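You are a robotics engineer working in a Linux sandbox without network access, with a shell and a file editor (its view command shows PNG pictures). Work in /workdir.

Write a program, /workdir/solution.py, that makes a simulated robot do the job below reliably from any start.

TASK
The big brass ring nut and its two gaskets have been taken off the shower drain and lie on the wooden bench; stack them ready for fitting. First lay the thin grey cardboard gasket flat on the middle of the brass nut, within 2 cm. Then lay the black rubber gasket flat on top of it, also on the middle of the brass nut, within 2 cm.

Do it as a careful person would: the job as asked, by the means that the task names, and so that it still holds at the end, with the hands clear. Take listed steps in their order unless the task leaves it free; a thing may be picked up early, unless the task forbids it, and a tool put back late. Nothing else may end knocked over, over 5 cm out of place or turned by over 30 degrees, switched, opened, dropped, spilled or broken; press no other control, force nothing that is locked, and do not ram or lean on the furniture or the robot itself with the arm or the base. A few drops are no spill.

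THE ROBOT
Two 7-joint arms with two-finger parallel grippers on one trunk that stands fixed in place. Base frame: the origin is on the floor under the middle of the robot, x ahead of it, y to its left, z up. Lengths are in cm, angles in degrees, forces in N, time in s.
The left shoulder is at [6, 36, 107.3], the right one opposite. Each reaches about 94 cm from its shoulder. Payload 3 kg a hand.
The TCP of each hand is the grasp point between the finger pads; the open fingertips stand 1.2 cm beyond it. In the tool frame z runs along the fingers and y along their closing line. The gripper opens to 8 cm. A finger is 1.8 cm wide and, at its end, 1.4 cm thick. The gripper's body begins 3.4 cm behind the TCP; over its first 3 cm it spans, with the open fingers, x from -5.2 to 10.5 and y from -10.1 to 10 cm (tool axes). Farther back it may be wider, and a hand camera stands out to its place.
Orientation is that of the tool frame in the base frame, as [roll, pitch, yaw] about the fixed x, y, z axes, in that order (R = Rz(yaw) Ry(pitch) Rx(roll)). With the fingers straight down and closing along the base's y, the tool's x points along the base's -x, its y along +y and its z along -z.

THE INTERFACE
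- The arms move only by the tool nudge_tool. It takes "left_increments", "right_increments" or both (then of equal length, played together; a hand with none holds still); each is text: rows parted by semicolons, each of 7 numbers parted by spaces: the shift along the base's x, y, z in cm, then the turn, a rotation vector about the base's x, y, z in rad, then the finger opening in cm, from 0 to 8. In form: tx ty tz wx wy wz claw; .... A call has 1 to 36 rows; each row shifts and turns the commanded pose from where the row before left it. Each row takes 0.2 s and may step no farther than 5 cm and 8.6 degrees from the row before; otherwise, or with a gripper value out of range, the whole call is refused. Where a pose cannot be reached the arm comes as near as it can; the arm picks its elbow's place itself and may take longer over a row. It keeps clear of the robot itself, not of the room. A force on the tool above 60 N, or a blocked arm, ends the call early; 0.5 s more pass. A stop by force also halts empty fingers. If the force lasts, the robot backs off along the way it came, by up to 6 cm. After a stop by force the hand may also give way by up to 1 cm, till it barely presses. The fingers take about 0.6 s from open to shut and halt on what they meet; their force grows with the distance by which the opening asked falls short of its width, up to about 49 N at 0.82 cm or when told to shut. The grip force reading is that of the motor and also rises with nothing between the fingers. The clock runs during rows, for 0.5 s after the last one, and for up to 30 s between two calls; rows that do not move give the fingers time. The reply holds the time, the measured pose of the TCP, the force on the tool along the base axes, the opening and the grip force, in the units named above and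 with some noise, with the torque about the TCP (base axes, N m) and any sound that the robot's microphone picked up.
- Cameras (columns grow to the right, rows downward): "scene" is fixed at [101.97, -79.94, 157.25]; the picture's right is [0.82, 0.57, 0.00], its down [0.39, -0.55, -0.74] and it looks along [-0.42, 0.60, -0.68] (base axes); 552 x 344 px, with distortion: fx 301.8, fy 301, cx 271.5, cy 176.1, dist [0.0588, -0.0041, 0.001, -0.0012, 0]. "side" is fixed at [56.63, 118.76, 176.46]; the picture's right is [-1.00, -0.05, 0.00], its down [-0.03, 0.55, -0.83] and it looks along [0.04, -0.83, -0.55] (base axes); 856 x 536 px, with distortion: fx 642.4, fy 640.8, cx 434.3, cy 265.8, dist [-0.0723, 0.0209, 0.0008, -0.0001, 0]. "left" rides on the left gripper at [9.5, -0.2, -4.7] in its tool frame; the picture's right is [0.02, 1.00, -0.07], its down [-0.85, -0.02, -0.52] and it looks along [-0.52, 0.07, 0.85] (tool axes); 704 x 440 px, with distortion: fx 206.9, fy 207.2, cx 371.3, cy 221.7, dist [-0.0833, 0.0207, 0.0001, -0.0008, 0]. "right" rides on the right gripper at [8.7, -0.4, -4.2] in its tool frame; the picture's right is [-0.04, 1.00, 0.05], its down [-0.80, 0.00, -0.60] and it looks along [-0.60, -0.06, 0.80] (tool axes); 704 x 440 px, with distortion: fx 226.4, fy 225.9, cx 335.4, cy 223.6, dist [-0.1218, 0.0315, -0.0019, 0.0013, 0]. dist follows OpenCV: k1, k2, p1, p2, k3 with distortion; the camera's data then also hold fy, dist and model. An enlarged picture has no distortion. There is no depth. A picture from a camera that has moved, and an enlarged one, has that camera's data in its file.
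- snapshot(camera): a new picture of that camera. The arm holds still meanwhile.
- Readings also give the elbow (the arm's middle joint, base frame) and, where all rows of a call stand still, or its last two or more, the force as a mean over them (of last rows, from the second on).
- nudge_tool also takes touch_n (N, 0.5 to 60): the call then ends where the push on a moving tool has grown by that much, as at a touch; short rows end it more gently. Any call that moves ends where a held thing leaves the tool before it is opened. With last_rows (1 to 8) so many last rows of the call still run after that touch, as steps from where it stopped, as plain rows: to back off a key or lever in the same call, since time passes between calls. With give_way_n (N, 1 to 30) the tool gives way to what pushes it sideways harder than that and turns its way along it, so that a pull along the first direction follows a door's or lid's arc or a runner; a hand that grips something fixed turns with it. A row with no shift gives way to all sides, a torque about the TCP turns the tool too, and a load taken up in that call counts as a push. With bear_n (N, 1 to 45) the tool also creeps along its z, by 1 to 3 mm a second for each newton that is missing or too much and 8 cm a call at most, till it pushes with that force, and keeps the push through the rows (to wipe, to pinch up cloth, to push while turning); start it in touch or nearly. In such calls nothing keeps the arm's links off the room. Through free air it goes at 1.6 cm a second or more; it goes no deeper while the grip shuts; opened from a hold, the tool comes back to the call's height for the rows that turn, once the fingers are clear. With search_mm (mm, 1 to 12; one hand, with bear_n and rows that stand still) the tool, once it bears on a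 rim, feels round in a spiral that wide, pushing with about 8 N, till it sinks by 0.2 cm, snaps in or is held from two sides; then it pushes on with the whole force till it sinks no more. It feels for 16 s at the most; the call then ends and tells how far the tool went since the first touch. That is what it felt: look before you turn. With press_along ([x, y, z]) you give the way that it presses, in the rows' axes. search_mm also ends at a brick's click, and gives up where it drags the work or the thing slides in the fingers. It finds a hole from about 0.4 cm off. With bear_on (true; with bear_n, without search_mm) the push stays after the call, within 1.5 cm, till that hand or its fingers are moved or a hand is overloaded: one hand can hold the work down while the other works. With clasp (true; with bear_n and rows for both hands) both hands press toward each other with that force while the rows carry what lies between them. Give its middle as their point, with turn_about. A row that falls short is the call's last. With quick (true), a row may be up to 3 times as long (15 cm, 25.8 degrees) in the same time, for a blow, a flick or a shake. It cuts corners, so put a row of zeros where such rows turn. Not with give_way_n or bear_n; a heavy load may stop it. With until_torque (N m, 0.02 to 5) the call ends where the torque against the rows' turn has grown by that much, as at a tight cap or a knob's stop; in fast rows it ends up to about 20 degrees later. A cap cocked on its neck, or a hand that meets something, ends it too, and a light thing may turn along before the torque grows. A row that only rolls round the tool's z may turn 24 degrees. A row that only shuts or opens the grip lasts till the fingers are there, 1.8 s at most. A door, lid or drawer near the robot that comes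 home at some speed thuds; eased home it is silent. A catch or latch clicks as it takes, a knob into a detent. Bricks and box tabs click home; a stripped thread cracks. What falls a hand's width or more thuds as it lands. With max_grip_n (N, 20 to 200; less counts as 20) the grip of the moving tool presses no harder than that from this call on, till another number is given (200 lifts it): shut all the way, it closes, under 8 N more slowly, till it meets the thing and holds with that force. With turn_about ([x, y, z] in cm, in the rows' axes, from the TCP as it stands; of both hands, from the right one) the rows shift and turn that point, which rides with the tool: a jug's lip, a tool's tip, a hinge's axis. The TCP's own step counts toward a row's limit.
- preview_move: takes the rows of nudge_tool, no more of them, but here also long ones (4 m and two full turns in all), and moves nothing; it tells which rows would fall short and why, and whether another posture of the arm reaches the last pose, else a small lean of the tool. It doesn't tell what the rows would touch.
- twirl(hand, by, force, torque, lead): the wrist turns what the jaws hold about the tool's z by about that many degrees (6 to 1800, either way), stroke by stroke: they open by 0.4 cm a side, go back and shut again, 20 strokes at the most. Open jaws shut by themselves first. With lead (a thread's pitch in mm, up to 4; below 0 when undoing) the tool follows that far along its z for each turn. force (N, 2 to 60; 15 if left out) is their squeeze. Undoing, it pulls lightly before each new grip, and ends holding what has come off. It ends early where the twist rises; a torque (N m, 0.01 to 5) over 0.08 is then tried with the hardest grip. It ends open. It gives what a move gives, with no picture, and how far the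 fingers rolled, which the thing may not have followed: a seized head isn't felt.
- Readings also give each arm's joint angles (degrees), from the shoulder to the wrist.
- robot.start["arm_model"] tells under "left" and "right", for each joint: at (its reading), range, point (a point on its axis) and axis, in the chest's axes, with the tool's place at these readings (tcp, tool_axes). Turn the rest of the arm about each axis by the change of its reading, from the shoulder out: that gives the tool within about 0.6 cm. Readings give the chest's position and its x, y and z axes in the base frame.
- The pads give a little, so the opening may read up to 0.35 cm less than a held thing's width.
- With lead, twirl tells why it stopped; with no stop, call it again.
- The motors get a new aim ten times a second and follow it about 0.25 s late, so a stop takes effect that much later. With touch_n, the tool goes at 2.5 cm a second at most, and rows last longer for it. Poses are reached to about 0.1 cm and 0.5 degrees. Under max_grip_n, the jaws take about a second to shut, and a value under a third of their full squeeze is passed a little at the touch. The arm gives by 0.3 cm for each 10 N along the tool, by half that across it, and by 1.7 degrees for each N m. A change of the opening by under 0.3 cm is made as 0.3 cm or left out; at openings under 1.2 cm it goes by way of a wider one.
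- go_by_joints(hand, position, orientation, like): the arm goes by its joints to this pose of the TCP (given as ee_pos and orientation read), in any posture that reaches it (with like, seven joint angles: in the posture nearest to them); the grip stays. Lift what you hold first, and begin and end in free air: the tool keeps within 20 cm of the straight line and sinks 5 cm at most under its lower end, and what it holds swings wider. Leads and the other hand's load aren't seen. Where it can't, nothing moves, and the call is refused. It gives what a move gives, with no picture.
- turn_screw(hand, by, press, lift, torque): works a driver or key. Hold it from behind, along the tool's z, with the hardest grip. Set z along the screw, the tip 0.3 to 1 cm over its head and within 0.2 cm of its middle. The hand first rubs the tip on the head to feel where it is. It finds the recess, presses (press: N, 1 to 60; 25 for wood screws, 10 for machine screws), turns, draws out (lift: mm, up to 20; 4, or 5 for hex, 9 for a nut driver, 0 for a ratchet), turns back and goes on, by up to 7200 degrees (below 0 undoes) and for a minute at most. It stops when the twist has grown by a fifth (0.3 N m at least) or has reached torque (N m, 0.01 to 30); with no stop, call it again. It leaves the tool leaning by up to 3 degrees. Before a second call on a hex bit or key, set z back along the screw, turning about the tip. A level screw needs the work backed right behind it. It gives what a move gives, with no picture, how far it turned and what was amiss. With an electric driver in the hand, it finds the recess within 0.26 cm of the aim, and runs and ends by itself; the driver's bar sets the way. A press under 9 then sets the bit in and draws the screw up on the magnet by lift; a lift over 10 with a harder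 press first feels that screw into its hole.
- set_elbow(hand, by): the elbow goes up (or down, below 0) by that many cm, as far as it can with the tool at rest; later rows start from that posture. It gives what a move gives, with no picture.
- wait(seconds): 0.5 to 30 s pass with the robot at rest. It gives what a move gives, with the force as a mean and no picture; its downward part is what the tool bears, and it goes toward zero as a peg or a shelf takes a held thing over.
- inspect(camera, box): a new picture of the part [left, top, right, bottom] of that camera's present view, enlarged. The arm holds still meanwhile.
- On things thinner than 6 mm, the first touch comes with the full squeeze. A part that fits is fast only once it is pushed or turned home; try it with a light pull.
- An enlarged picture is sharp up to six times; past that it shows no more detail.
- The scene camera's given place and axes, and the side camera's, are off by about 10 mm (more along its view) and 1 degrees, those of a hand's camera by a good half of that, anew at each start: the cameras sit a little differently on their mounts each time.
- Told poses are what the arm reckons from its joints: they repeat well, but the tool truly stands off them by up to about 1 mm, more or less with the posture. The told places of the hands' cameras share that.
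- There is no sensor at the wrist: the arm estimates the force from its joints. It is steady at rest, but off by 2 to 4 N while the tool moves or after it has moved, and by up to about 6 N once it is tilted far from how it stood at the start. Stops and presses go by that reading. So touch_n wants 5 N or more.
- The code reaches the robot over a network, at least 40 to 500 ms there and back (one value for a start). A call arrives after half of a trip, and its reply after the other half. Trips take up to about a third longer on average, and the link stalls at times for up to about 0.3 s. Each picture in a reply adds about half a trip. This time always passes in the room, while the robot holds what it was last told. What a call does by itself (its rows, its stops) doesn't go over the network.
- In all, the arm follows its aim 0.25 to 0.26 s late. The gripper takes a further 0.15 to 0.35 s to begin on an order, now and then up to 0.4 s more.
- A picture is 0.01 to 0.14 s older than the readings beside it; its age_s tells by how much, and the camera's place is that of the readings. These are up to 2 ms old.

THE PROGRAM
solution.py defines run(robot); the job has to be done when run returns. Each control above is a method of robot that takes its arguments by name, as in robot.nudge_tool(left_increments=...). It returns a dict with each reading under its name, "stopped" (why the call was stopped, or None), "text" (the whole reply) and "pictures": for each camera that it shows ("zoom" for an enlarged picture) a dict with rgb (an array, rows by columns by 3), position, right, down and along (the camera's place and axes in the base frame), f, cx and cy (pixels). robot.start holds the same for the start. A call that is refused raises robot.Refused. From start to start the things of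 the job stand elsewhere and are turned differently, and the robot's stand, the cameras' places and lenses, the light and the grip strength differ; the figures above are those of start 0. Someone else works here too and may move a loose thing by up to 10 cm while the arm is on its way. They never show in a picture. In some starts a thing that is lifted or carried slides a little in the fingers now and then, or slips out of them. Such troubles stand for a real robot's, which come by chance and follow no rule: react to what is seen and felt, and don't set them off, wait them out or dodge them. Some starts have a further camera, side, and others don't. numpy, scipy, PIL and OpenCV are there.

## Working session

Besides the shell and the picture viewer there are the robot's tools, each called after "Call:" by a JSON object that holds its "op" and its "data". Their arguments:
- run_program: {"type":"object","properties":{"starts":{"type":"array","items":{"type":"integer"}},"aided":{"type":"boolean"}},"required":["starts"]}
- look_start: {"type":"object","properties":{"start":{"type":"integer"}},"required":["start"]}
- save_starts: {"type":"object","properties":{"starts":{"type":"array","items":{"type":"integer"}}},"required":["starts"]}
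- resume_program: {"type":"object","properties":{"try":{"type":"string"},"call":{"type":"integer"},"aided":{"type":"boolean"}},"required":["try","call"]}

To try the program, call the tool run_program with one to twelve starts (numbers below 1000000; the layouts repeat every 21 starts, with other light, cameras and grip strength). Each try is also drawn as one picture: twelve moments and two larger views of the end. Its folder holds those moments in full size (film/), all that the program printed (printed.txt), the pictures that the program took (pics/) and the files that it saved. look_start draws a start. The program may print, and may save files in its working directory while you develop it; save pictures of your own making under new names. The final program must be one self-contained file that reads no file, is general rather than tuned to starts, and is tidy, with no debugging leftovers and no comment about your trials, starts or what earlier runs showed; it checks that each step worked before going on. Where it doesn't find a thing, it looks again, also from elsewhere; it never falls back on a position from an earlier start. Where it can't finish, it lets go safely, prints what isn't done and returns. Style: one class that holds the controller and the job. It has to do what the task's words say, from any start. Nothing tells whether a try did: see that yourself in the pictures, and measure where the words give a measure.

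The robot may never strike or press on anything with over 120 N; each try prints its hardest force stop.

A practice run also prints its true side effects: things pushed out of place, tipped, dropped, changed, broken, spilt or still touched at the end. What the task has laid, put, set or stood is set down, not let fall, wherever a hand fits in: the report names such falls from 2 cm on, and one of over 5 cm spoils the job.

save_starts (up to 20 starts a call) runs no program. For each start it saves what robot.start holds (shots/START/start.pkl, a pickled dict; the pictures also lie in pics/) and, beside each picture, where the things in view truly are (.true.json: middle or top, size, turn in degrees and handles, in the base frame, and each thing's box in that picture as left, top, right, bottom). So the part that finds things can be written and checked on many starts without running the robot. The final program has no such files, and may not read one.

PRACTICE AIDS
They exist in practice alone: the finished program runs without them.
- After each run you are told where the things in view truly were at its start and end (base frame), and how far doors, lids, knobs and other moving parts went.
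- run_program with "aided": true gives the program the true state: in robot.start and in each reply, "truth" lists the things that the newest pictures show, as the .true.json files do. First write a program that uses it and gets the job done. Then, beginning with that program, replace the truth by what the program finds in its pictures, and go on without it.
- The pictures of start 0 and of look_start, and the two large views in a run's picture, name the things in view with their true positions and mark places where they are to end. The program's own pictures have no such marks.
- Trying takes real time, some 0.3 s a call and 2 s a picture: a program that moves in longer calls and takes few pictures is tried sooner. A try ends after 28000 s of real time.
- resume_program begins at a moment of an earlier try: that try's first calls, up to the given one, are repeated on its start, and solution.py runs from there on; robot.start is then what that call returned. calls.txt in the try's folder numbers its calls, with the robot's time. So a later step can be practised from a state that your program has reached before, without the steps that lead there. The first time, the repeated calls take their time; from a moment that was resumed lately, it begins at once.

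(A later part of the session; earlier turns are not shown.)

```bash
cd /workdir; for s in 19 5 0 8; do echo == $s; cat runs/012_start$s/log.txt | sed 's/stopped in row//; s/ hand): the/)/' | cut -c1-260; done
```

```text
== 19
#32 t60 map z 82.15 R 5.71 {'bras': [69.1, 8.6], 'card': [69.8, 59.6], 'rubb': [75.9, -9.3]} strip [0.0, 59.5, 93.0] [[79.0, -28.8, 3.4, 17.0, 0.0]] cpu 6.0
#32 t60 PLAN card  ('left', -1) 35 [69.1, 59.6, 2.2, 60.0] -> [69.1, 8.6, 2.9, 60.0] top 3 edge 9.6 cpu 0.1
#35 t82   see@7 card [69.7, 59.4] h0.2 s0.01 sc0.89 [err 0.09 h0.4 tilt0]
#39 t93   pinch ok z 83.69 w 1.22 g 16.2
#42 t99   see@3 bras [69.0, 8.5] h0.0 s0.00 sc0.51 [err 0.11 h0.7 tilt0] | card(held) [69.1, 8.6] h0.2 s0.01 sc0.00 [err 0.12 h2.9 tilt1]
#46 t104   see@13 bras [68.8, 8.5] h0.0 s0.00 sc0.42 [err 0.18 h0.7 tilt0] | card MISSING [69.1, 8.6] h0.2 s0.01 sc0.85 [err 0.18 h1.4 tilt0] | rubb [75.8, -9.3] h0.1 s0.01 sc0.62 [err 0.10 h0.2 tilt0]
#49 t114   see@27 bras [69.2, 8.5] h0.0 s0.00 sc0.00 [err 0.27 h0.7 tilt0] | card [69.2, 8.5] h1.7 s0.04 sc0.80 [err 0.05 h1.4 tilt0] | rubb [75.8, -9.4] h0.0 s0.01 sc0.90 [err 0.16 h0.2 tilt0]
#49 t114 PLAN rubb  ('right', -1) 13 [75.2, -9.5, 4.8, -30.0] -> [69.2, 8.5, 6.4, -30.0] top 6 edge 9.7 cpu 0.1
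#53 t130   see@6 rubb [75.9, -9.3] h0.1 s0.01 sc0.95 [err 0.04 h0.2 tilt0]
#57 t140   pinch ok z 83.69 w 1.23 g 9.7
#58 t142   SHORT right [73.3, -13.6, 88.0, -30.0] [73.4, -13.6, 88.5, -30.0] [7.5, 41.5, 13.5, 87.2, -11.3, 52.6, 54.6]
#60 t144   see@6 bras [69.2, 9.4] h0.0 s0.00 sc0.51 [err 0.29 h0.7 tilt0] | card [67.4, 14.8] h1.1 s0.18 sc0.61 [err 0.06 h1.0 tilt10] | rubb(held) [69.3, 8.4] h0.1 s0.01 sc0.39 [err 0.75 h4.8 tilt33]
#60 t144 PLAN rubb aside ('right', -1) 10 [69.2, 7.9, 6.4, -30.0] -> [69.2, -5.6, 4.8, -30.0] top 6 edge 9.7 cpu 0.1
#65 t154   see@13 bras [69.0, 9.4] h0.0 s0.00 sc0.74 [err 0.18 h0.7 tilt0] | card MISSING [67.4, 14.8] h1.1 s0.18 sc0.47 [err 0.06 h1.0 tilt10] | rubb [69.3, -5.5] h0.2 s0.01 sc0.94 [err 0.03 h0.2 tilt0]
#69 t166   see@27 bras [69.2, 9.3] h0.0 s0.00 sc0.55 [err 0.28 h0.7 tilt0] | card [67.5, 14.7] h1.1 s0.17 sc0.84 [err 0.06 h1.0 tilt10] | rubb [69.2, -5.6] h0.0 s0.01 sc0.89 [err 0.13 h0.2 tilt0]
#69 t166 PLAN card  ('left', -1) 4 [67.7, 13.8, 2.9, -135.0] -> [69.2, 9.3, 2.9, -135.0] top 3 edge 8.2 cpu 0.1
#72 t175   see@6 bras [69.1, 9.2] h0.0 s0.00 sc0.63 [err 0.10 h0.7 tilt0] | card [67.5, 14.6] h1.1 s0.16 sc0.69 [err 0.12 h1.0 tilt10]
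#76 t185   pinch ok z 83.73 w 1.2 g 15.4
#79 t188   see@3 bras [69.1, 9.3] h0.0 s0.00 sc0.52 [err 0.10 h0.7 tilt0] | card(held) [69.2, 9.4] h1.1 s0.16 sc0.00 [err 0.13 h3.9 tilt10]
#83 t194   see@13 bras [69.2, 9.3] h0.0 s0.00 sc0.43 [err 0.26 h0.7 tilt0] | card MISSING [69.2, 9.4] h1.1 s0.16 sc0.83 [err 0.15 h1.4 tilt0] | rubb [69.3, -5.7] h0.1 s0.01 sc0.94 [err 0.20 h0.2 tilt0]
#86 t199   see@27 bras [69.2, 9.3] h0.0 s0.00 sc0.00 [err 0.26 h0.7 tilt0] | card [69.3, 9.3] h1.8 s0.03 sc0.83 [err 0.15 h1.4 tilt0] | rubb [69.2, -5.6] h0.0 s0.00 sc0.89 [err 0.16 h0.2 tilt0]
#86 t199 PLAN rubb  ('right', -1) 11 [69.2, -5.7, 4.8, 0.0] -> [69.2, 9.3, 6.4, 0.0] top 6 edge 9.7 cpu 0.1
#90 t215   see@6 rubb [69.3, -5.5] h0.2 s0.01 sc0.95 [err 0.05 h0.2 tilt0]
#94 t225   pinch ok z 83.68 w 1.25 g 8.9
#97 t229   see@6 bras [69.0, 9.3] h0.0 s0.00 sc0.00 [err 0.08 h0.7 tilt0] | card [69.3, 9.3] h1.8 s0.03 sc0.37 [err 0.15 h1.4 tilt0] | rubb(held) [69.3, 9.2] h0.2 s0.01 sc0.34 [err 0.10 h5.8 tilt11]
#101 t236   see@13 bras [69.0, 9.3] h0.0 s0.00 sc0.39 [err 0.08 h0.7 tilt0] | card [69.5, 9.5] h1.8 s0.03 sc0.00 [err 0.47 h1.4 tilt0] | rubb [69.1, 9.3] h1.8 s0.03 sc0.91 [err 0.06 h1.7 tilt0]
#103 t243 END
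== 5
#32 t48 map z 78.33 R 5.35 {'bras': [75.2, -11.0], 'card': [61.2, 5.6], 'rubb': [58.0, -14.0]} strip [-6.5, 52.5, 83.5] [[62.3, -38.0, 6.7, 12.2, 0.0]] cpu 7.8
#32 t48 PLAN card  ('right', -1) 12 [60.5, 5.7, 2.2, -15.0] -> [75.2, -11.0, 2.8, -15.0] top 3 edge 7.0 cpu 0.1
#36 t71   see@6 card [61.2, 5.5] h0.2 s0.01 sc0.89 [err 0.11 h0.1 tilt0] | rubb [57.9, -13.9] h0.3 s0.01 sc0.87 [err 0.18 h0.2 tilt0]
#40 t82   pinch ok z 79.57 w 1.16 g 24.7
#41 t83   SHORT right [60.0, 0.9, 81.4, -14.9] [60.1, 1.0, 81.8, -15.0] [13.2, 41.4, 22.9, 102.0, -22.8, 41.2, 63.2]
#43 t85   see@3 bras [75.3, -11.0] h0.0 s0.00 sc0.48 [err 0.13 h0.6 tilt0] | card(held) [75.2, -10.9] h0.2 s0.01 sc0.33 [err 0.16 h2.8 tilt1]
#47 t90   see@13 bras [75.3, -11.1] h0.0 s0.00 sc0.00 [err 0.13 h0.6 tilt0] | card [75.1, -10.9] h1.8 s0.04 sc0.78 [err 0.03 h1.3 tilt0]
#47 t90 PLAN rubb  ('right', 1) 12 [58.4, -13.7, 4.8, 0.0] -> [75.3, -11.1, 6.3, 0.0] top 6 edge 7.1 cpu 0.0
#51 t99   see@6 rubb [58.0, -13.9] h0.4 s0.03 sc0.87 [err 0.17 h0.1 tilt0]
#55 t108   pinch ok z 79.59 w 1.16 g 14.4
#58 t112   see@6 bras [75.3, -11.1] h0.0 s0.00 sc0.00 [err 0.13 h0.6 tilt0] | card [75.3, -10.9] h1.8 s0.04 sc0.00 [err 0.23 h1.3 tilt0] | rubb(held) [75.3, -11.0] h0.4 s0.03 sc0.00 [err 0.34 h5.0 tilt21]
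#62 t118   see@13 bras [75.4, -11.0] h0.0 s0.00 sc0.00 [err 0.18 h0.6 tilt0] | card [75.2, -11.2] h1.8 s0.04 sc0.00 [err 0.15 h1.3 tilt0] | rubb [75.8, -11.0] h1.6 s0.07 sc0.76 [err 0.47 h1.5 tilt0]
#64 t123 END
== 0
#32 t60 map z 84.20 R 5.77 {'bras': [77.5, -16.2], 'card': [71.1, 27.3], 'rubb': [73.7, -51.5]} strip [-0.5, 58.5, 92.5] [[84.3, 9.5, 3.2, 17.0, 0.0]] cpu 6.1
#32 t60 PLAN card  ('left', -1) 21 [70.4, 27.4, 2.2, -75.0] -> [70.1, -2.6, 2.2, -75.0] top 2 edge 11.7 cpu 0.1
#35 t78   see@7 card [71.3, 27.3] h0.1 s0.00 sc0.93 [err 0.24 h0.1 tilt0]
#39 t90   pinch ok z 85.55 w 1.23 g 17.6
#41 t94   STOP  12 (left) held thing left the tool; the commanded pose is now the [65.2, -3.4, 2.2, -75.0] w 1.54 g 0.0 {}
#44 t98   see@13 bras [77.7, -16.2] h0.0 s0.00 sc0.53 [err 0.18 h0.6 tilt0] | card [70.3, 2.6] h0.1 s0.03 sc0.71 [err 0.27 h-0.1 tilt0]
#44 t98 PLAN card  ('right', -1) 13 [70.4, 1.9, 2.2, 15.0] -> [77.7, -16.2, 2.9, 15.0] top 3 edge 10.4 cpu 0.1
#49 t116   see@6 bras [77.5, -16.2] h0.0 s0.00 sc0.84 [err 0.16 h0.6 tilt0] | card [70.0, 2.4] h0.1 s0.01 sc0.86 [err 0.07 h-0.1 tilt0]
#53 t126   pinch ok z 85.55 w 1.23 g 16.3
#55 t129   STOP  6 (right) held thing left the tool; the commanded pose is now the [71.6, -13.5, 2.9, 15.2] w 1.05 g 0.0 {}
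#58 t133   see@13 bras [77.6, -16.2] h0.0 s0.00 sc0.89 [err 0.08 h0.6 tilt0] | card [70.4, -4.9] h0.0 s0.01 sc0.90 [err 0.14 h-0.1 tilt0]
#58 t133 PLAN card  ('right', -1) 9 [70.2, -4.2, 2.9, -15.0] -> [77.6, -16.2, 2.9, -15.0] top 3 edge 10.2 cpu 0.1
#62 t143   see@7 card [70.4, -4.9] h0.1 s0.01 sc0.93 [err 0.12 h-0.1 tilt0]
#66 t153   pinch ok z 85.55 w 1.23 g 16.6
#68 t157   STOP  7 (right) held thing left the tool; the commanded pose is now the [75.9, -20.7, 2.9, -14.7] w 1.05 g 0.1 {}
#71 t160   see@13 bras [77.6, -16.2] h0.0 s0.00 sc0.68 [err 0.08 h0.6 tilt0] | card [73.6, -12.3] h0.9 s0.16 sc0.72 [err 0.16 h0.9 tilt10]
#71 t160 PLAN card  ('right', -1) 4 [73.1, -11.7, 2.9, 195.0] -> [77.6, -16.2, 2.9, 195.0] top 3 edge 14.7 cpu 0.1
#75 t176   see@7 bras [77.7, -16.1] h0.0 s0.00 sc0.62 [err 0.19 h0.6 tilt0] | card [73.7, -12.3] h1.3 s0.19 sc0.49 [err 0.19 h0.9 tilt10]
#79 t186   pinch ok z 85.57 w 1.23 g 19.5
#82 t189   see@3 bras [77.7, -16.1] h0.0 s0.00 sc0.43 [err 0.19 h0.5 tilt0] | card(held) [77.6, -16.2] h1.3 s0.19 sc0.00 [err 0.20 h3.7 tilt9]
#86 t194   see@13 bras [77.7, -16.1] h0.0 s0.00 sc0.39 [err 0.19 h0.5 tilt0] | card MISSING [77.6, -16.2] h1.3 s0.19 sc0.74 [err 0.02 h1.3 tilt0]
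#89 t198   see@27 card [77.8, -16.0] h2.1 s0.01 sc0.75 [err 0.23 h1.3 tilt0] | rubb [73.7, -51.5] h0.1 s0.00 sc0.58 [err 0.08 h0.0 tilt0]
#89 t198 PLAN rubb  ('right', -1) 25 [74.4, -52.1, 4.8, 15.0] -> [77.7, -16.1, 6.5, 15.0] top 6 edge 16.3 cpu 0.1
#92 t210   see@6 rubb [73.7, -51.5] h0.1 s0.01 sc0.97 [err 0.11 h0.0 tilt0]
#96 t220   pinch ok z 85.56 w 1.23 g 17.3
#99 t226   see@6 bras [77.5, -16.1] h0.0 s0.00 sc0.00 [err 0.21 h0.5 tilt0] | card [77.6, -16.0] h2.1 s0.01 sc0.35 [err 0.17 h1.3 tilt0] | rubb(held) [77.7, -16.1] h0.1 s0.01 sc0.00 [err 0.37 h4.8 tilt24]
#103 t233   see@13 bras [77.6, -16.2] h0.0 s0.00 sc0.35 [err 0.09 h0.5 tilt0] | card [77.8, -16.1] h2.1 s0.01 sc0.00 [err 0.16 h1.3 tilt0] | rubb [77.7, -16.1] h1.5 s0.04 sc0.85 [err 0.26 h1.6 tilt0]
#105 t239 END
== 8
#32 t62 map z 73.43 R 4.99 {'bras': [58.9, 12.6], 'card': [53.2, 32.1], 'rubb': [67.6, -3.4]} strip [6.0, 52.0, 80.5] [[73.3, -23.2, 6.0, 10.4, 0.0]] cpu 7.3
#32 t62 PLAN card  ('left', -1) 15 [53.9, 31.7, 2.2, 60.0] -> [58.9, 12.6, 2.7, 60.0] top 3 edge 4.9 cpu 0.1
#35 t84   see@6 card [53.3, 32.2] h0.0 s0.02 sc0.81 [err 0.07 h0.3 tilt0]
#39 t96   pinch ok z 74.83 w 1.09 g 20.4
#40 t97   SHORT left [57.0, 30.0, 76.5, 60.1] [57.2, 30.0, 77.0, 60.2] [10.6, 29.0, -3.2, 132.1, 4.1, 19.5, 64.0]
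#42 t100   see@3 bras [58.9, 12.6] h0.0 s0.00 sc0.46 [err 0.02 h0.6 tilt0] | card(held) [58.9, 12.6] h0.0 s0.02 sc0.30 [err 0.07 h2.8 tilt0]
#46 t106   see@13 bras [58.7, 12.4] h0.0 s0.00 sc0.38 [err 0.28 h0.6 tilt0] | card [58.9, 12.6] h1.6 s0.02 sc0.91 [err 0.14 h1.3 tilt0] | rubb [67.5, -3.4] h0.2 s0.01 sc0.50 [err 0.13 h0.2 tilt0]
#46 t106 PLAN rubb  ('right', -1) 12 [67.9, -3.2, 4.8, -30.0] -> [58.7, 12.4, 6.3, -30.0] top 6 edge 7.7 cpu 0.1
#51 t124   see@6 rubb [67.5, -3.3] h0.2 s0.00 sc0.95 [err 0.08 h0.2 tilt0]
#55 t134   pinch MISS z 74.85 w 1.12 g 4.1
#58 t138   see@13 rubb [67.6, -3.3] h0.2 s0.01 sc0.92 [err 0.14 h0.2 tilt0]
#58 t138 PLAN rubb  ('right', -1) 12 [67.9, -3.2, 4.8, -30.0] -> [58.7, 12.4, 6.3, -30.0] top 6 edge 7.7 cpu 0.1
#62 t148   see@7 rubb [67.6, -3.2] h0.1 s0.01 sc0.94 [err 0.15 h0.2 tilt0]
#66 t158   pinch ok z 74.86 w 1.12 g 6.6
#67 t160   SHORT right [65.4, -7.2, 79.3, -30.0] [65.5, -7.0, 79.7, -29.9] [5.4, 44.9, 22.4, 99.5, -24.4, 40.5, 70.7]
#69 t162   see@6 bras [58.7, 12.8] h0.0 s0.00 sc0.00 [err 0.25 h0.5 tilt0] | card [58.9, 12.8] h1.6 s0.02 sc0.44 [err 0.11 h1.2 tilt0] | rubb(held) [58.7, 12.5] h0.1 s0.01 sc0.00 [err 0.47 h5.0 tilt34]
#70 t165   STOP  8 (right) held thing left the tool; the commanded pose is now the [56.7, 9.3, 4.3, -30.0] w 0.85 g 0.1 {'touch_n': 7}
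#73 t169   see@13 bras [58.9, 12.5] h0.0 s0.00 sc0.00 [err 0.11 h0.5 tilt0] | card [59.1, 13.1] h1.6 s0.02 sc0.49 [err 0.21 h1.2 tilt0] | rubb [57.9, 13.5] h1.4 s0.08 sc0.85 [err 0.10 h1.4 tilt0]
#73 t169 NUDGE rubb 1.4
#78 t187   see@9 bras [59.2, 12.6] h0.0 s0.00 sc0.32 [err 0.26 h0.5 tilt0] | card [59.0, 12.8] h1.6 s0.02 sc0.48 [err 0.15 h1.2 tilt0]
#86 t205   see@13 bras [59.4, 12.6] h0.0 s0.00 sc0.00 [err 0.46 h0.5 tilt0] | card [59.6, 12.2] h1.6 s0.02 sc0.45 [err 0.15 h1.2 tilt0] | rubb MISSING [57.9, 13.5] h1.4 s0.08 sc0.65 [err 0.94 h1.4 tilt0]
#89 t209   see@27 rubb [58.5, 12.8] h0.8 s0.15 sc0.52 [err 0.04 h1.4 tilt0]
#89 t209 NUDGE rubb 0.9
#92 t219   see@9 bras [59.2, 12.8] h0.0 s0.00 sc0.00 [err 0.30 h0.5 tilt0] | card [59.6, 12.2] h1.6 s0.02 sc0.43 [err 0.15 h1.2 tilt0] | rubb [58.5, 12.6] h1.1 s0.08 sc0.70 [err 0.17 h1.4 tilt0]
#99 t232   see@13 bras [59.4, 12.6] h0.0 s0.00 sc0.50 [err 0.12 h0.5 tilt0] | card [59.2, 11.8] h1.6 s0.02 sc0.00 [err 0.23 h1.2 tilt0] | rubb MISSING [58.5, 12.6] h1.1 s0.08 sc0.77 [err 1.10 h1.4 tilt0]
#102 t237   see@27 bras [59.6, 12.0] h0.0 s0.00 sc0.00 [err 0.65 h0.5 tilt0] | card [59.2, 11.6] h1.6 s0.02 sc0.00 [err 0.30 h1.2 tilt0] | rubb [59.8, 12.0] h1.5 s0.09 sc0.68 [err 0.35 h1.4 tilt0]
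#103 t243 END
```

```bash
cd /workdir; cat dev/part1.py
```

```text
"""Stack the cardboard gasket and then the rubber gasket on the middle of the brass nut.

The hand cameras survey the bench, which gives the rings, the things in the way and the
cameras' own errors. Each gasket is pinched by its wall, carried low round the obstacles and
set down on the nut. After every step the robot looks again and acts on what it sees.
Lengths are in cm and angles in degrees; a hand's pose is (x, y, z, yaw), fingers down.
"""
import itertools

import cv2
import numpy as np
from numpy.linalg import norm
from scipy import ndimage, optimize, sparse
from scipy.sparse.csgraph import dijkstra
from scipy.spatial.transform import Rotation

NUT, CARD, RUBBER = RINGS = "brass nut", "cardboard gasket", "rubber gasket"
HANDS = {"left": 1, "right": -1}

# The three rings share one outer radius, which is measured; their shapes are given in that unit.
USUAL_RADIUS = 5.35
WALL, MIDLINE = 0.215, 0.89
THICKNESS = {NUT: 0.243, CARD: 0.028, RUBBER: 0.06}
PROFILE = {NUT: [(0.78, 1.0, 0.0), (0.78, 1.0, 0.05), (0.78, 0.92, 0.12), (0.78, 0.89, 0.18), (0.78, 0.86, 0.243)],
           CARD: [(0.785, 1.0, 0.26)]}  # inner radius, outer radius and height of slices through the stack

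# The robot: shoulder, wrist, fingertips, and the hand's outline as boxes (x from, x to, half y).
SHOULDER = np.array([6.0, 36.0, 107.3])
WRIST_BACK, WRIST_UP, WRIST_REACH = 8.8, 20.7, (23.5, 70.3)
WRIST_TURN = (-186, 96)  # of the left hand against its arm; the right one is the mirror image
TIP = 1.2
OUTLINE = [(-4.0, 4.0, 10.3), (-5.3, 11.0, 4.6)]

# Heights of the fingertips over the bench. The rubber gasket hangs down from the grip.
SURVEY_HEIGHT, TRAVEL_HEIGHT, CHECK_HEIGHT, HOVER_HEIGHT = 27.0, 21.0, 13.0, 6.5
SAG = {CARD: 0.9, RUBBER: 4.3}

PINCH_OPENING = 2.4
CENTRED, ALLOWED, NUDGE_RANGE = 0.9, 1.7, 3.6  # distances of a gasket from the middle of the nut
MAX_STEPS = 60
FURTHER_LOOKS = (0, 23, 47, 72)
PIXEL, SPOKES = 0.2, 48

# The planner's states: a hand and the side of the ring that it grips, its yaw, and a grid of places.
GRIPS = list(itertools.product(HANDS, (1, -1)))
YAWS = np.arange(-255, 256, 15)
GRID = 1.5


# ---------------------------------------------------------------- geometry

def unit(angle):
    return np.stack([np.cos(np.radians(angle)), np.sin(np.radians(angle))], -1)


def bearing(vector):
    return np.degrees(np.arctan2(vector[..., 1], vector[..., 0]))


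def ramp(value, zero, one):
    return np.clip((value - zero) / (one - zero), 0, 1)


def plane(xs, ys, z):
    return np.stack(np.broadcast_arrays(xs[:, None], ys[None, :], z), -1)


def quantile(stack, share):
    """Quantile over the first axis, leaving out NaN."""
    stack = np.sort(stack, 0)
    rank = np.maximum(np.isfinite(stack).sum(0) - 1, 0) * share
    return np.take_along_axis(stack, rank.round().astype(int)[None], 0)[0]


def circle(points):
    """Middle and radius of the level circle through the points."""
    xy = points[:, :2]
    middle = np.linalg.lstsq(np.c_[2 * xy, np.ones(len(xy))], (xy ** 2).sum(1), rcond=None)[0][:2]
    return middle, norm(xy - middle, axis=1).mean()


def fingers_down(yaw):
    return Rotation.from_euler("xyz", [180, 0, 180 + yaw], degrees=True)


def from_shoulder(hand, xy):
    return xy - SHOULDER[:2] * (1, HANDS[hand])


def wrist_yaw(hand, xy, yaw):
    """The same heading, counted so that the wrist gets there without passing its stop."""
    middle = bearing(from_shoulder(hand, xy)) + HANDS[hand] * np.mean(WRIST_TURN)
    return middle + (yaw - middle + 180) % 360 - 180


def within_reach(hand, pose):
    """The pose, moved toward or away from the shoulder as far as the arm needs."""
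    rise = pose[2] + WRIST_UP - SHOULDER[2]
    least, most = WRIST_BACK + np.sqrt(np.maximum(np.square(WRIST_REACH) - rise ** 2, 400))
    arm = from_shoulder(hand, np.array(pose[:2]))
    return np.r_[pose[:2] + arm * (np.clip(norm(arm), least, most) / norm(arm) - 1), pose[2:]]


# ---------------------------------------------------------------- cameras

def camera_axes(pic):
    return np.array([pic["right"], pic["down"], pic["along"]])


def corrected(pic, offset):
    """The picture with its camera shifted and turned by an offset in the camera's own axes."""
    right, down, along = Rotation.from_rotvec(offset[3:]).as_matrix().T @ camera_axes(pic)
    return dict(pic, position=pic["position"] + offset[:3] @ camera_axes(pic), right=right, down=down, along=along)


def project(pic, points):
    """Pixels of base-frame points; far outside the picture for what is not ahead of the camera."""
    ray = points - pic["position"]
    depth = ray @ pic["along"]
    ahead = depth > 0.35 * norm(ray, axis=-1)
    depth = np.where(ahead, depth, np.inf)
    x, y = ray @ pic["right"] / depth, ray @ pic["down"] / depth
    k1, k2, p1, p2, k3 = pic.get("dist", np.zeros(5))
    r2 = x * x + y * y
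    k = 1 + r2 * (k1 + r2 * (k2 + r2 * k3))
    u = pic["cx"] + pic["f"] * (x * k + 2 * p1 * x * y + p2 * (r2 + 2 * x * x))
    v = pic["cy"] + pic.get("fy", pic["f"]) * (y * k + p1 * (r2 + 2 * y * y) + 2 * p2 * x * y)
    return np.where(ahead[..., None], np.stack([u, v], -1).clip(-5e3, 5e3), -9e3).astype(np.float32)


def on_plane(pic, rays, point, normal=(0, 0, 1)):
    """Where rays, given in the camera's axes, meet a plane."""
    rays = rays @ camera_axes(pic)
    return pic["position"] + rays * ((point - pic["position"]) @ normal / (rays @ normal))[:, None]


def hand_mask(pic, tcp, tool, width):
    """1 where the hand's own fingers and body leave its camera's view clear."""
    clear = np.ones(pic["rgb"].shape[:2], np.uint8)
    finger = ((-0.6, 1.9), (2.0, 1.9), (-0.6, -3.4), (3.6, -3.4))
    parts = [[(x, side * (width / 2 + y), z) for x in (-1.5, 1.5) for y, z in finger] for side in (-1, 1)]
    parts.append(list(itertools.product((-5, 2), range(-8, 9, 2), (-2.9, -4.5))))
    for part in parts:
        corners = project(pic, tcp + tool.apply(part))
        corners = corners[corners[:, 0] > -8e3]
        if len(corners) > 2:
            cv2.fillConvexPoly(clear, cv2.convexHull(corners.astype(np.int32)), 0)
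    return clear


def colours(pic, points):
    """Colours at a 2-D array of points, and which of the points the camera sees at all."""
    uv = project(pic, points)
    return cv2.remap(pic["rgb"], uv, None, cv2.INTER_LINEAR), cv2.remap(pic["clear"], uv, None, cv2.INTER_NEAREST) > 0


def wood_colour(rgb, seen):
    """The bench is by far the largest yellowish surface."""
    pixels = (rgb[seen] if seen.any() else rgb[0])[::7].astype(float)
    yellow = pixels[:, :2].mean(1) - pixels[:, 2]
    return np.median(pixels[yellow >= min(0.7 * np.percentile(yellow, 90), yellow.max())], 0)


def against(rgb, ground):
    """How much bluer and how much darker colours are than the ground, as log ratios."""
    ratio = np.log((rgb + np.float32(8)) / (np.float32(ground) + 8))
    return ratio[..., 2] - (ratio[..., 0] + ratio[..., 1]) / 2, -ratio[..., 0]


def not_wood(rgb, wood):
    blue, dark = against(rgb, wood)
    return np.maximum(ramp(blue, 0.06, 0.2), ramp(dark, 0.5, 0.9))


# ---------------------------------------------------------------- finding the rings

def ring_evidence(rgb, seen, wood):
    """For each ring, how much every pixel of a top view looks like it."""
    blue, dark = against(rgb, wood)
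    bare = seen & (abs(blue) < 0.2) & (dark < 0.6)
    ground = cv2.medianBlur(np.where(bare[..., None], rgb, np.uint8(wood)), 35)
    blue, dark = against(cv2.GaussianBlur(rgb, (0, 0), 0.7), ground)
    return {NUT: seen * ramp(blue, -0.05, -0.28),
            CARD: seen * ramp(blue, 0.03, 0.19) * ramp(dark, 0.65, 0.4),
            RUBBER: seen * ramp(blue, -0.15, 0.05) * ramp(dark, 0.4, 0.85)}


def trace_wall(evidence, seen, middle, radius):
    """Points along the middle of a ring's wall near a guessed circle, in pixels of the top view."""
    angle = np.linspace(0, 360, SPOKES, endpoint=False)
    waves = np.c_[np.ones(SPOKES), unit(angle), unit(2 * angle)]
    across = np.linspace(-0.42, 0.42, 43) * radius
    guess = np.full(SPOKES, radius)
    for _ in range(3):
        spokes = np.moveaxis(middle + (guess[:, None] + across)[..., None] * unit(angle)[:, None], -1, 0)
        cut = ndimage.map_coordinates(evidence, spokes, order=1)
        visible = ndimage.map_coordinates(seen, spokes[..., 8:-8], order=0).all(1)
        peak = cut[:, 10:-10].max(1)
        mass = np.maximum(cut - 0.4 * peak[:, None], 0) + 1e-9
        found = guess + mass @ across / mass.sum(1)
        good = visible & (peak > 0.35) & (cut[:, [0, -1]].max(1) < 0.7 * peak)
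        if good.sum() < 0.35 * SPOKES:
            return np.empty((0, 2))
        guess = waves @ optimize.least_squares(lambda c: np.r_[(waves @ c - found)[good], 0.5 * c[3:]],
                                               [radius, 0, 0, 0, 0], loss="soft_l1").x
    return (middle + found[:, None] * unit(angle))[good & (abs(found - guess) < 0.12 * radius)]


def sight_rings(pic, z, radii):
    """Note in the picture the wood's colour and, for each ring, a score and the rays to its wall."""
    eye = pic["position"]
    reach = min(55, 14 + 1.3 * (eye[2] - z))
    span = np.arange(-reach, reach, PIXEL)
    rgb, seen = colours(pic, plane(eye[0] + span, eye[1] + span, z))
    wood, sights = wood_colour(rgb, seen), {}
    filled = cv2.blur(seen * not_wood(rgb, wood), (27, 27))
    for kind, evidence in ring_evidence(rgb, seen, wood).items():
        peaks = []
        for radius in radii / PIXEL:
            size = int(1.35 * radius)
            r = np.hypot(*np.mgrid[-size:size + 1, -size:size + 1]) / radius
            wall, inside, outside = abs(r - MIDLINE) < WALL / 2, abs(r - 0.5) < 0.12, abs(r - 1.24) < 0.1
            template = wall / wall.sum() - 0.8 * inside / inside.sum() - 0.5 * outside / outside.sum()
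            score = cv2.filter2D(evidence, -1, template, borderType=cv2.BORDER_CONSTANT) * (1 - 0.4 * filled)
            peaks.append((score.max(), np.unravel_index(score.argmax(), score.shape), radius))
        score, middle, radius = max(peaks)
        line = trace_wall(evidence, seen, np.array(middle), MIDLINE * radius) if score > 0.3 else []
        if len(line) > 0.35 * SPOKES:
            rays = np.c_[span[0] + PIXEL * line, np.full(len(line), z - eye[2])]
            sights[kind] = (score, rays @ camera_axes(pic).T)
    return dict(pic, wood=wood, sights=sights)


def agree(views, heights):
    """The bench height at which the sightings agree best, and there each ring's place and witnesses."""
    best = (0, np.mean(heights), {})
    for z in heights:
        total, found = 0, {}
        for kind in RINGS:
            pics = [pic for pic in views if kind in pic["sights"]]
            if not pics:
                continue
            circles = [circle(on_plane(pic, pic["sights"][kind][1], [0, 0, z])) for pic in pics]
            middles, radii = map(np.array, zip(*circles))
            weight = [pic["sights"][kind][0] for pic in pics] * np.exp(-(radii / MIDLINE - USUAL_RADIUS) ** 2 / 3)
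            apart = norm(middles[:, None] - middles, axis=2)
            support = np.exp(-apart ** 2 / 12) @ weight
            k = support.argmax()
            if support[k] > 0.9:
                total += support[k]
                found[kind] = (middles[k], [pic for pic, gap in zip(pics, apart[k]) if gap < 3.5])
        if total > best[0]:
            best = (total, z, found)
    return best[1:]


def adjust(z, found):
    """Bench height, ring radius, ring places and hand camera offsets that fit all the sightings."""
    def split(v):
        return v[0], v[1], dict(zip(found, v[14:].reshape(-1, 2))), dict(zip(HANDS, v[2:14].reshape(2, 6)))

    def errors(v):
        bench, radius, places, offsets = split(v)
        out = [v[2:14] / np.tile([0.5, 0.5, 0.5, 0.01, 0.01, 0.01], 2), [(radius - USUAL_RADIUS) / 0.5]]
        for kind, (_, pics) in found.items():
            midline, spread = (0.85, 0.6) if kind == NUT else (MIDLINE, 0.15)
            level = [0, 0, bench + 0.55 * THICKNESS[kind] * radius]
            for pic in pics:
                wall = on_plane(corrected(pic, offsets[pic["hand"]]), pic["sights"][kind][1], level)
                out.append((norm(wall[:, :2] - places[kind], axis=1) - midline * radius) / spread)
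        return np.concatenate(out)

    first = np.concatenate([[z, USUAL_RADIUS], np.zeros(12)] + [place for place, _ in found.values()])
    return split(optimize.least_squares(errors, first, loss="soft_l1", x_scale="jac").x)


def fit_gasket(pic, rays, z, radius):
    """Middle and slope of a gasket on or just over the bench; None if the rays do not fit one."""
    def errors(v):
        wall = on_plane(pic, rays, v[:3], np.r_[-v[3:], 1])
        return np.r_[norm(wall - v[:3], axis=1) - MIDLINE * radius, 0.5 * v[3:]]

    first = np.r_[circle(on_plane(pic, rays, [0, 0, z]))[0], z, 0, 0]
    fit = optimize.least_squares(errors, first, loss="soft_l1", f_scale=0.1)
    if np.median(abs(fit.fun)) < 0.15 and -1 < fit.x[2] - z < 3 and norm(fit.x[3:]) < 0.6:
        return fit.x[:3], fit.x[3:]
    return None


def match_covered(pic, kind, guess, z, radius):
    """Score and place of a ring of the stack near a guess, from what the gaskets above it leave visible."""
    eye, span = pic["position"], np.arange(-80, 81) * PIXEL
    for _ in range(2):
        rgb, seen = colours(pic, plane(guess[0] + span, guess[1] + span, z))
        evidence = ring_evidence(rgb, seen, pic["wood"])
        cover = sum(evidence[above] for above in RINGS[RINGS.index(kind) + 1:]).clip(0, 1)
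        votes = evidence[kind] - seen * (1 - evidence[kind]) * (1 - cv2.dilate(cover, None))
        shape = np.zeros(votes.shape, bool)
        for inner, outer, height in radius * np.array(PROFILE[kind]):
            shrink = 1 - height / (eye[2] - z)
            r = norm(plane(span, span, 0)[..., :2] * shrink + (guess - eye[:2]) * (shrink - 1), axis=2)
            shape |= (r > inner) & (r < outer)
        score = cv2.filter2D(votes, -1, shape / shape.sum(), borderType=cv2.BORDER_CONSTANT)[60:-60, 60:-60]
        guess = guess + span[60 + np.array(np.unravel_index(score.argmax(), score.shape))]
    return score.max(), guess


# ---------------------------------------------------------------- mapping the bench

def bench_edges(views, z, places):
    """The free strip of bench round the rings: the direction across it, its front and its back."""
    ground = plane(np.mean(places, 0)[0] + np.arange(-42, 42, 0.5), np.arange(-50, 50, 0.5), z)
    foreign = []
    for pic in views:
        rgb, seen = colours(pic, ground)
        foreign.append(np.where(seen, not_wood(rgb, pic["wood"]), np.nan))
    foreign = quantile(foreign, 0.3)
    xy, foreign = ground[np.isfinite(foreign), :2], foreign[np.isfinite(foreign)]
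    depth, options = np.arange(-50, 175, 0.5), []
    for ahead in unit(np.arange(-14, 14.1, 0.5)):
        bins, rings = np.searchsorted(depth, xy @ ahead - 0.25), places @ ahead
        count = np.bincount(bins, minlength=len(depth))
        mean = np.where(count > 40, np.bincount(bins, foreign, len(depth)) / np.maximum(count, 1), 1)
        step = ndimage.gaussian_filter1d(mean, 1.5, order=1)
        front = np.where((depth < rings.min()) & (depth > rings.min() - 38), -step, -1)
        back = np.where((depth > rings.max() + 3) & (depth < rings.max() + 38), step, -1)
        options.append((front.max() + back.max(), ahead, depth[front.argmax()], depth[back.argmax()]))
    return max(options, key=lambda option: option[0])[1:]


def level_circles(views, xs, ys, z, radii):
    """Circles at height z that the views agree on: how whole, how unlike wood inside, middle, radius."""
    level, pixel = plane(xs, ys, z), xs[1] - xs[0]
    edges = np.zeros(level.shape[:2], np.complex64)
    weights, foreign = np.zeros((2, len(xs), len(ys)))
    for pic in views:
        height = pic["position"][2] - z
        near = abs(ys - pic["position"][1]) < 2.2 * height
        if near.sum() > 9:
            rgb, seen = colours(pic, level[:, near])
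            gx, gy = np.gradient(cv2.GaussianBlur(np.log(rgb.mean(2, np.float32) + 8), (0, 0), 0.8))
            steep = height / norm(level[:, near] - pic["position"], axis=2)
            weight = cv2.erode(np.uint8(seen), None, iterations=3) * steep ** 3
            edges[:, near] += weight * (gx + 1j * gy) ** 2 / (gx * gx + gy * gy + 0.013 ** 2)
            foreign[:, near] += weight * not_wood(rgb, pic["wood"])
            weights[:, near] += weight
    edges /= weights + 0.03
    foreign = cv2.blur(foreign / (weights + 1e-4), (13, 13))
    u, v = np.mgrid[-30:31, -30:31] * pixel
    score = 0
    for radius in radii:
        rim = np.exp(-(np.hypot(u, v) - radius) ** 2 / 0.07)
        rim = rim / rim.sum() * np.exp(2j * np.arctan2(v, u))
        score = np.maximum(score, sum(cv2.filter2D(part(edges), -1, part(rim)) for part in (np.real, np.imag)))
    angle = np.arange(0, 360, 4)
    for i, j in np.argwhere((score > 0.25) & (score == ndimage.maximum_filter(score, 21))):
        rims = np.moveaxis((i, j) + radii[:, None, None] / pixel * unit(angle), -1, 0)
        rims = (ndimage.map_coordinates(edges, rims, order=1) * np.exp(-2j * np.radians(angle))).real
        whole = np.percentile(ndimage.uniform_filter1d(rims, 6, mode="wrap"), 20, axis=1)
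        if whole.max() > 0:
            yield whole.max(), foreign[i, j], level[i, j, :2], radii[whole > 0.6 * whole.max()].max()


def solid_columns(views, xs, ys, z, on_strip):
    """Discs round the places where something upright hides the wood behind it in most views."""
    xy, pixel = plane(xs, ys, 0)[..., :2], xs[1] - xs[0]

    def blueness(pic, height):
        rgb, seen = colours(pic, plane(xs, ys, z + height))
        return np.where(seen, against(rgb, pic["wood"])[0], np.nan)

    ground, excess = np.nan_to_num(quantile([blueness(pic, 0) for pic in views], 0.3), nan=1), []
    for pic, height in itertools.product(views, (2, 4, 6, 8)):
        eye = pic["position"]
        behind = eye[:2] + (xy - eye[:2]) / (1 - height / (eye[2] - z))
        behind = ndimage.map_coordinates(ground, np.moveaxis(behind - xy[0, 0], -1, 0) / pixel, order=1, cval=1)
        excess.append(np.where(abs(behind) < 0.14, blueness(pic, height) - behind, np.nan))
    solid = on_strip(xy) & (quantile(excess, 0.4) > 0.07) & (ground > 0.05) & (np.isfinite(excess).sum(0) > 6)
    labels, count = ndimage.label(ndimage.binary_opening(ndimage.binary_closing(solid), iterations=3))
    return [cv2.minEnclosingCircle(np.float32(xy[labels == k + 1])) for k in range(count)]


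def standing_things(views, z, strip, rings):
    """What stands on the strip, as (middle, radius, height, room for a handle that cannot be seen)."""
    ahead, front, back = strip
    ys = np.arange(-84, 88, 0.25)
    corners = [(depth - y * ahead[1]) / ahead[0] for depth in (front, back) for y in ys[[0, -1]]]
    xs, things = np.arange(min(corners) - 3, max(corners) + 3, 0.25), []

    def on_strip(xy, margin=0):
        return (xy @ ahead > front + margin) & (xy @ ahead < back - margin)

    def is_new(middle, radius):
        return all(norm(middle - thing[0]) > thing[1] + radius for thing in things)

    rims = [(*rim, height) for height in np.arange(7, 18.5, 0.6)
            for rim in level_circles(views, xs, ys, z + height, np.arange(2.2, 6.9, 0.25))]
    for whole, filled, middle, radius, height in sorted(rims, key=lambda rim: -rim[0]):
        if whole > 0.55 and filled > 0.85 and on_strip(middle) and is_new(middle, radius - 1):
            things.append((middle, radius + (radius > 4), height + 1, 0))
    for middle, radius in solid_columns(views, xs[::2], ys[::2], z, on_strip):
        if is_new(np.array(middle), 1):
            things.append((np.array(middle), radius + 1, TRAVEL_HEIGHT - 3, 0))
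    # Of a clear vessel only the foot shows well.
    for whole, _, middle, radius in level_circles(views, xs, ys, z + 0.2, np.arange(3.8, 6.2, 0.2)):
        if whole > 0.19 and on_strip(middle, 3) and is_new(middle, radius) and norm(rings - middle, axis=1).min() > 11:
            things.append((middle, 1.25 * radius, TRAVEL_HEIGHT - 3, 4))
    return things
```

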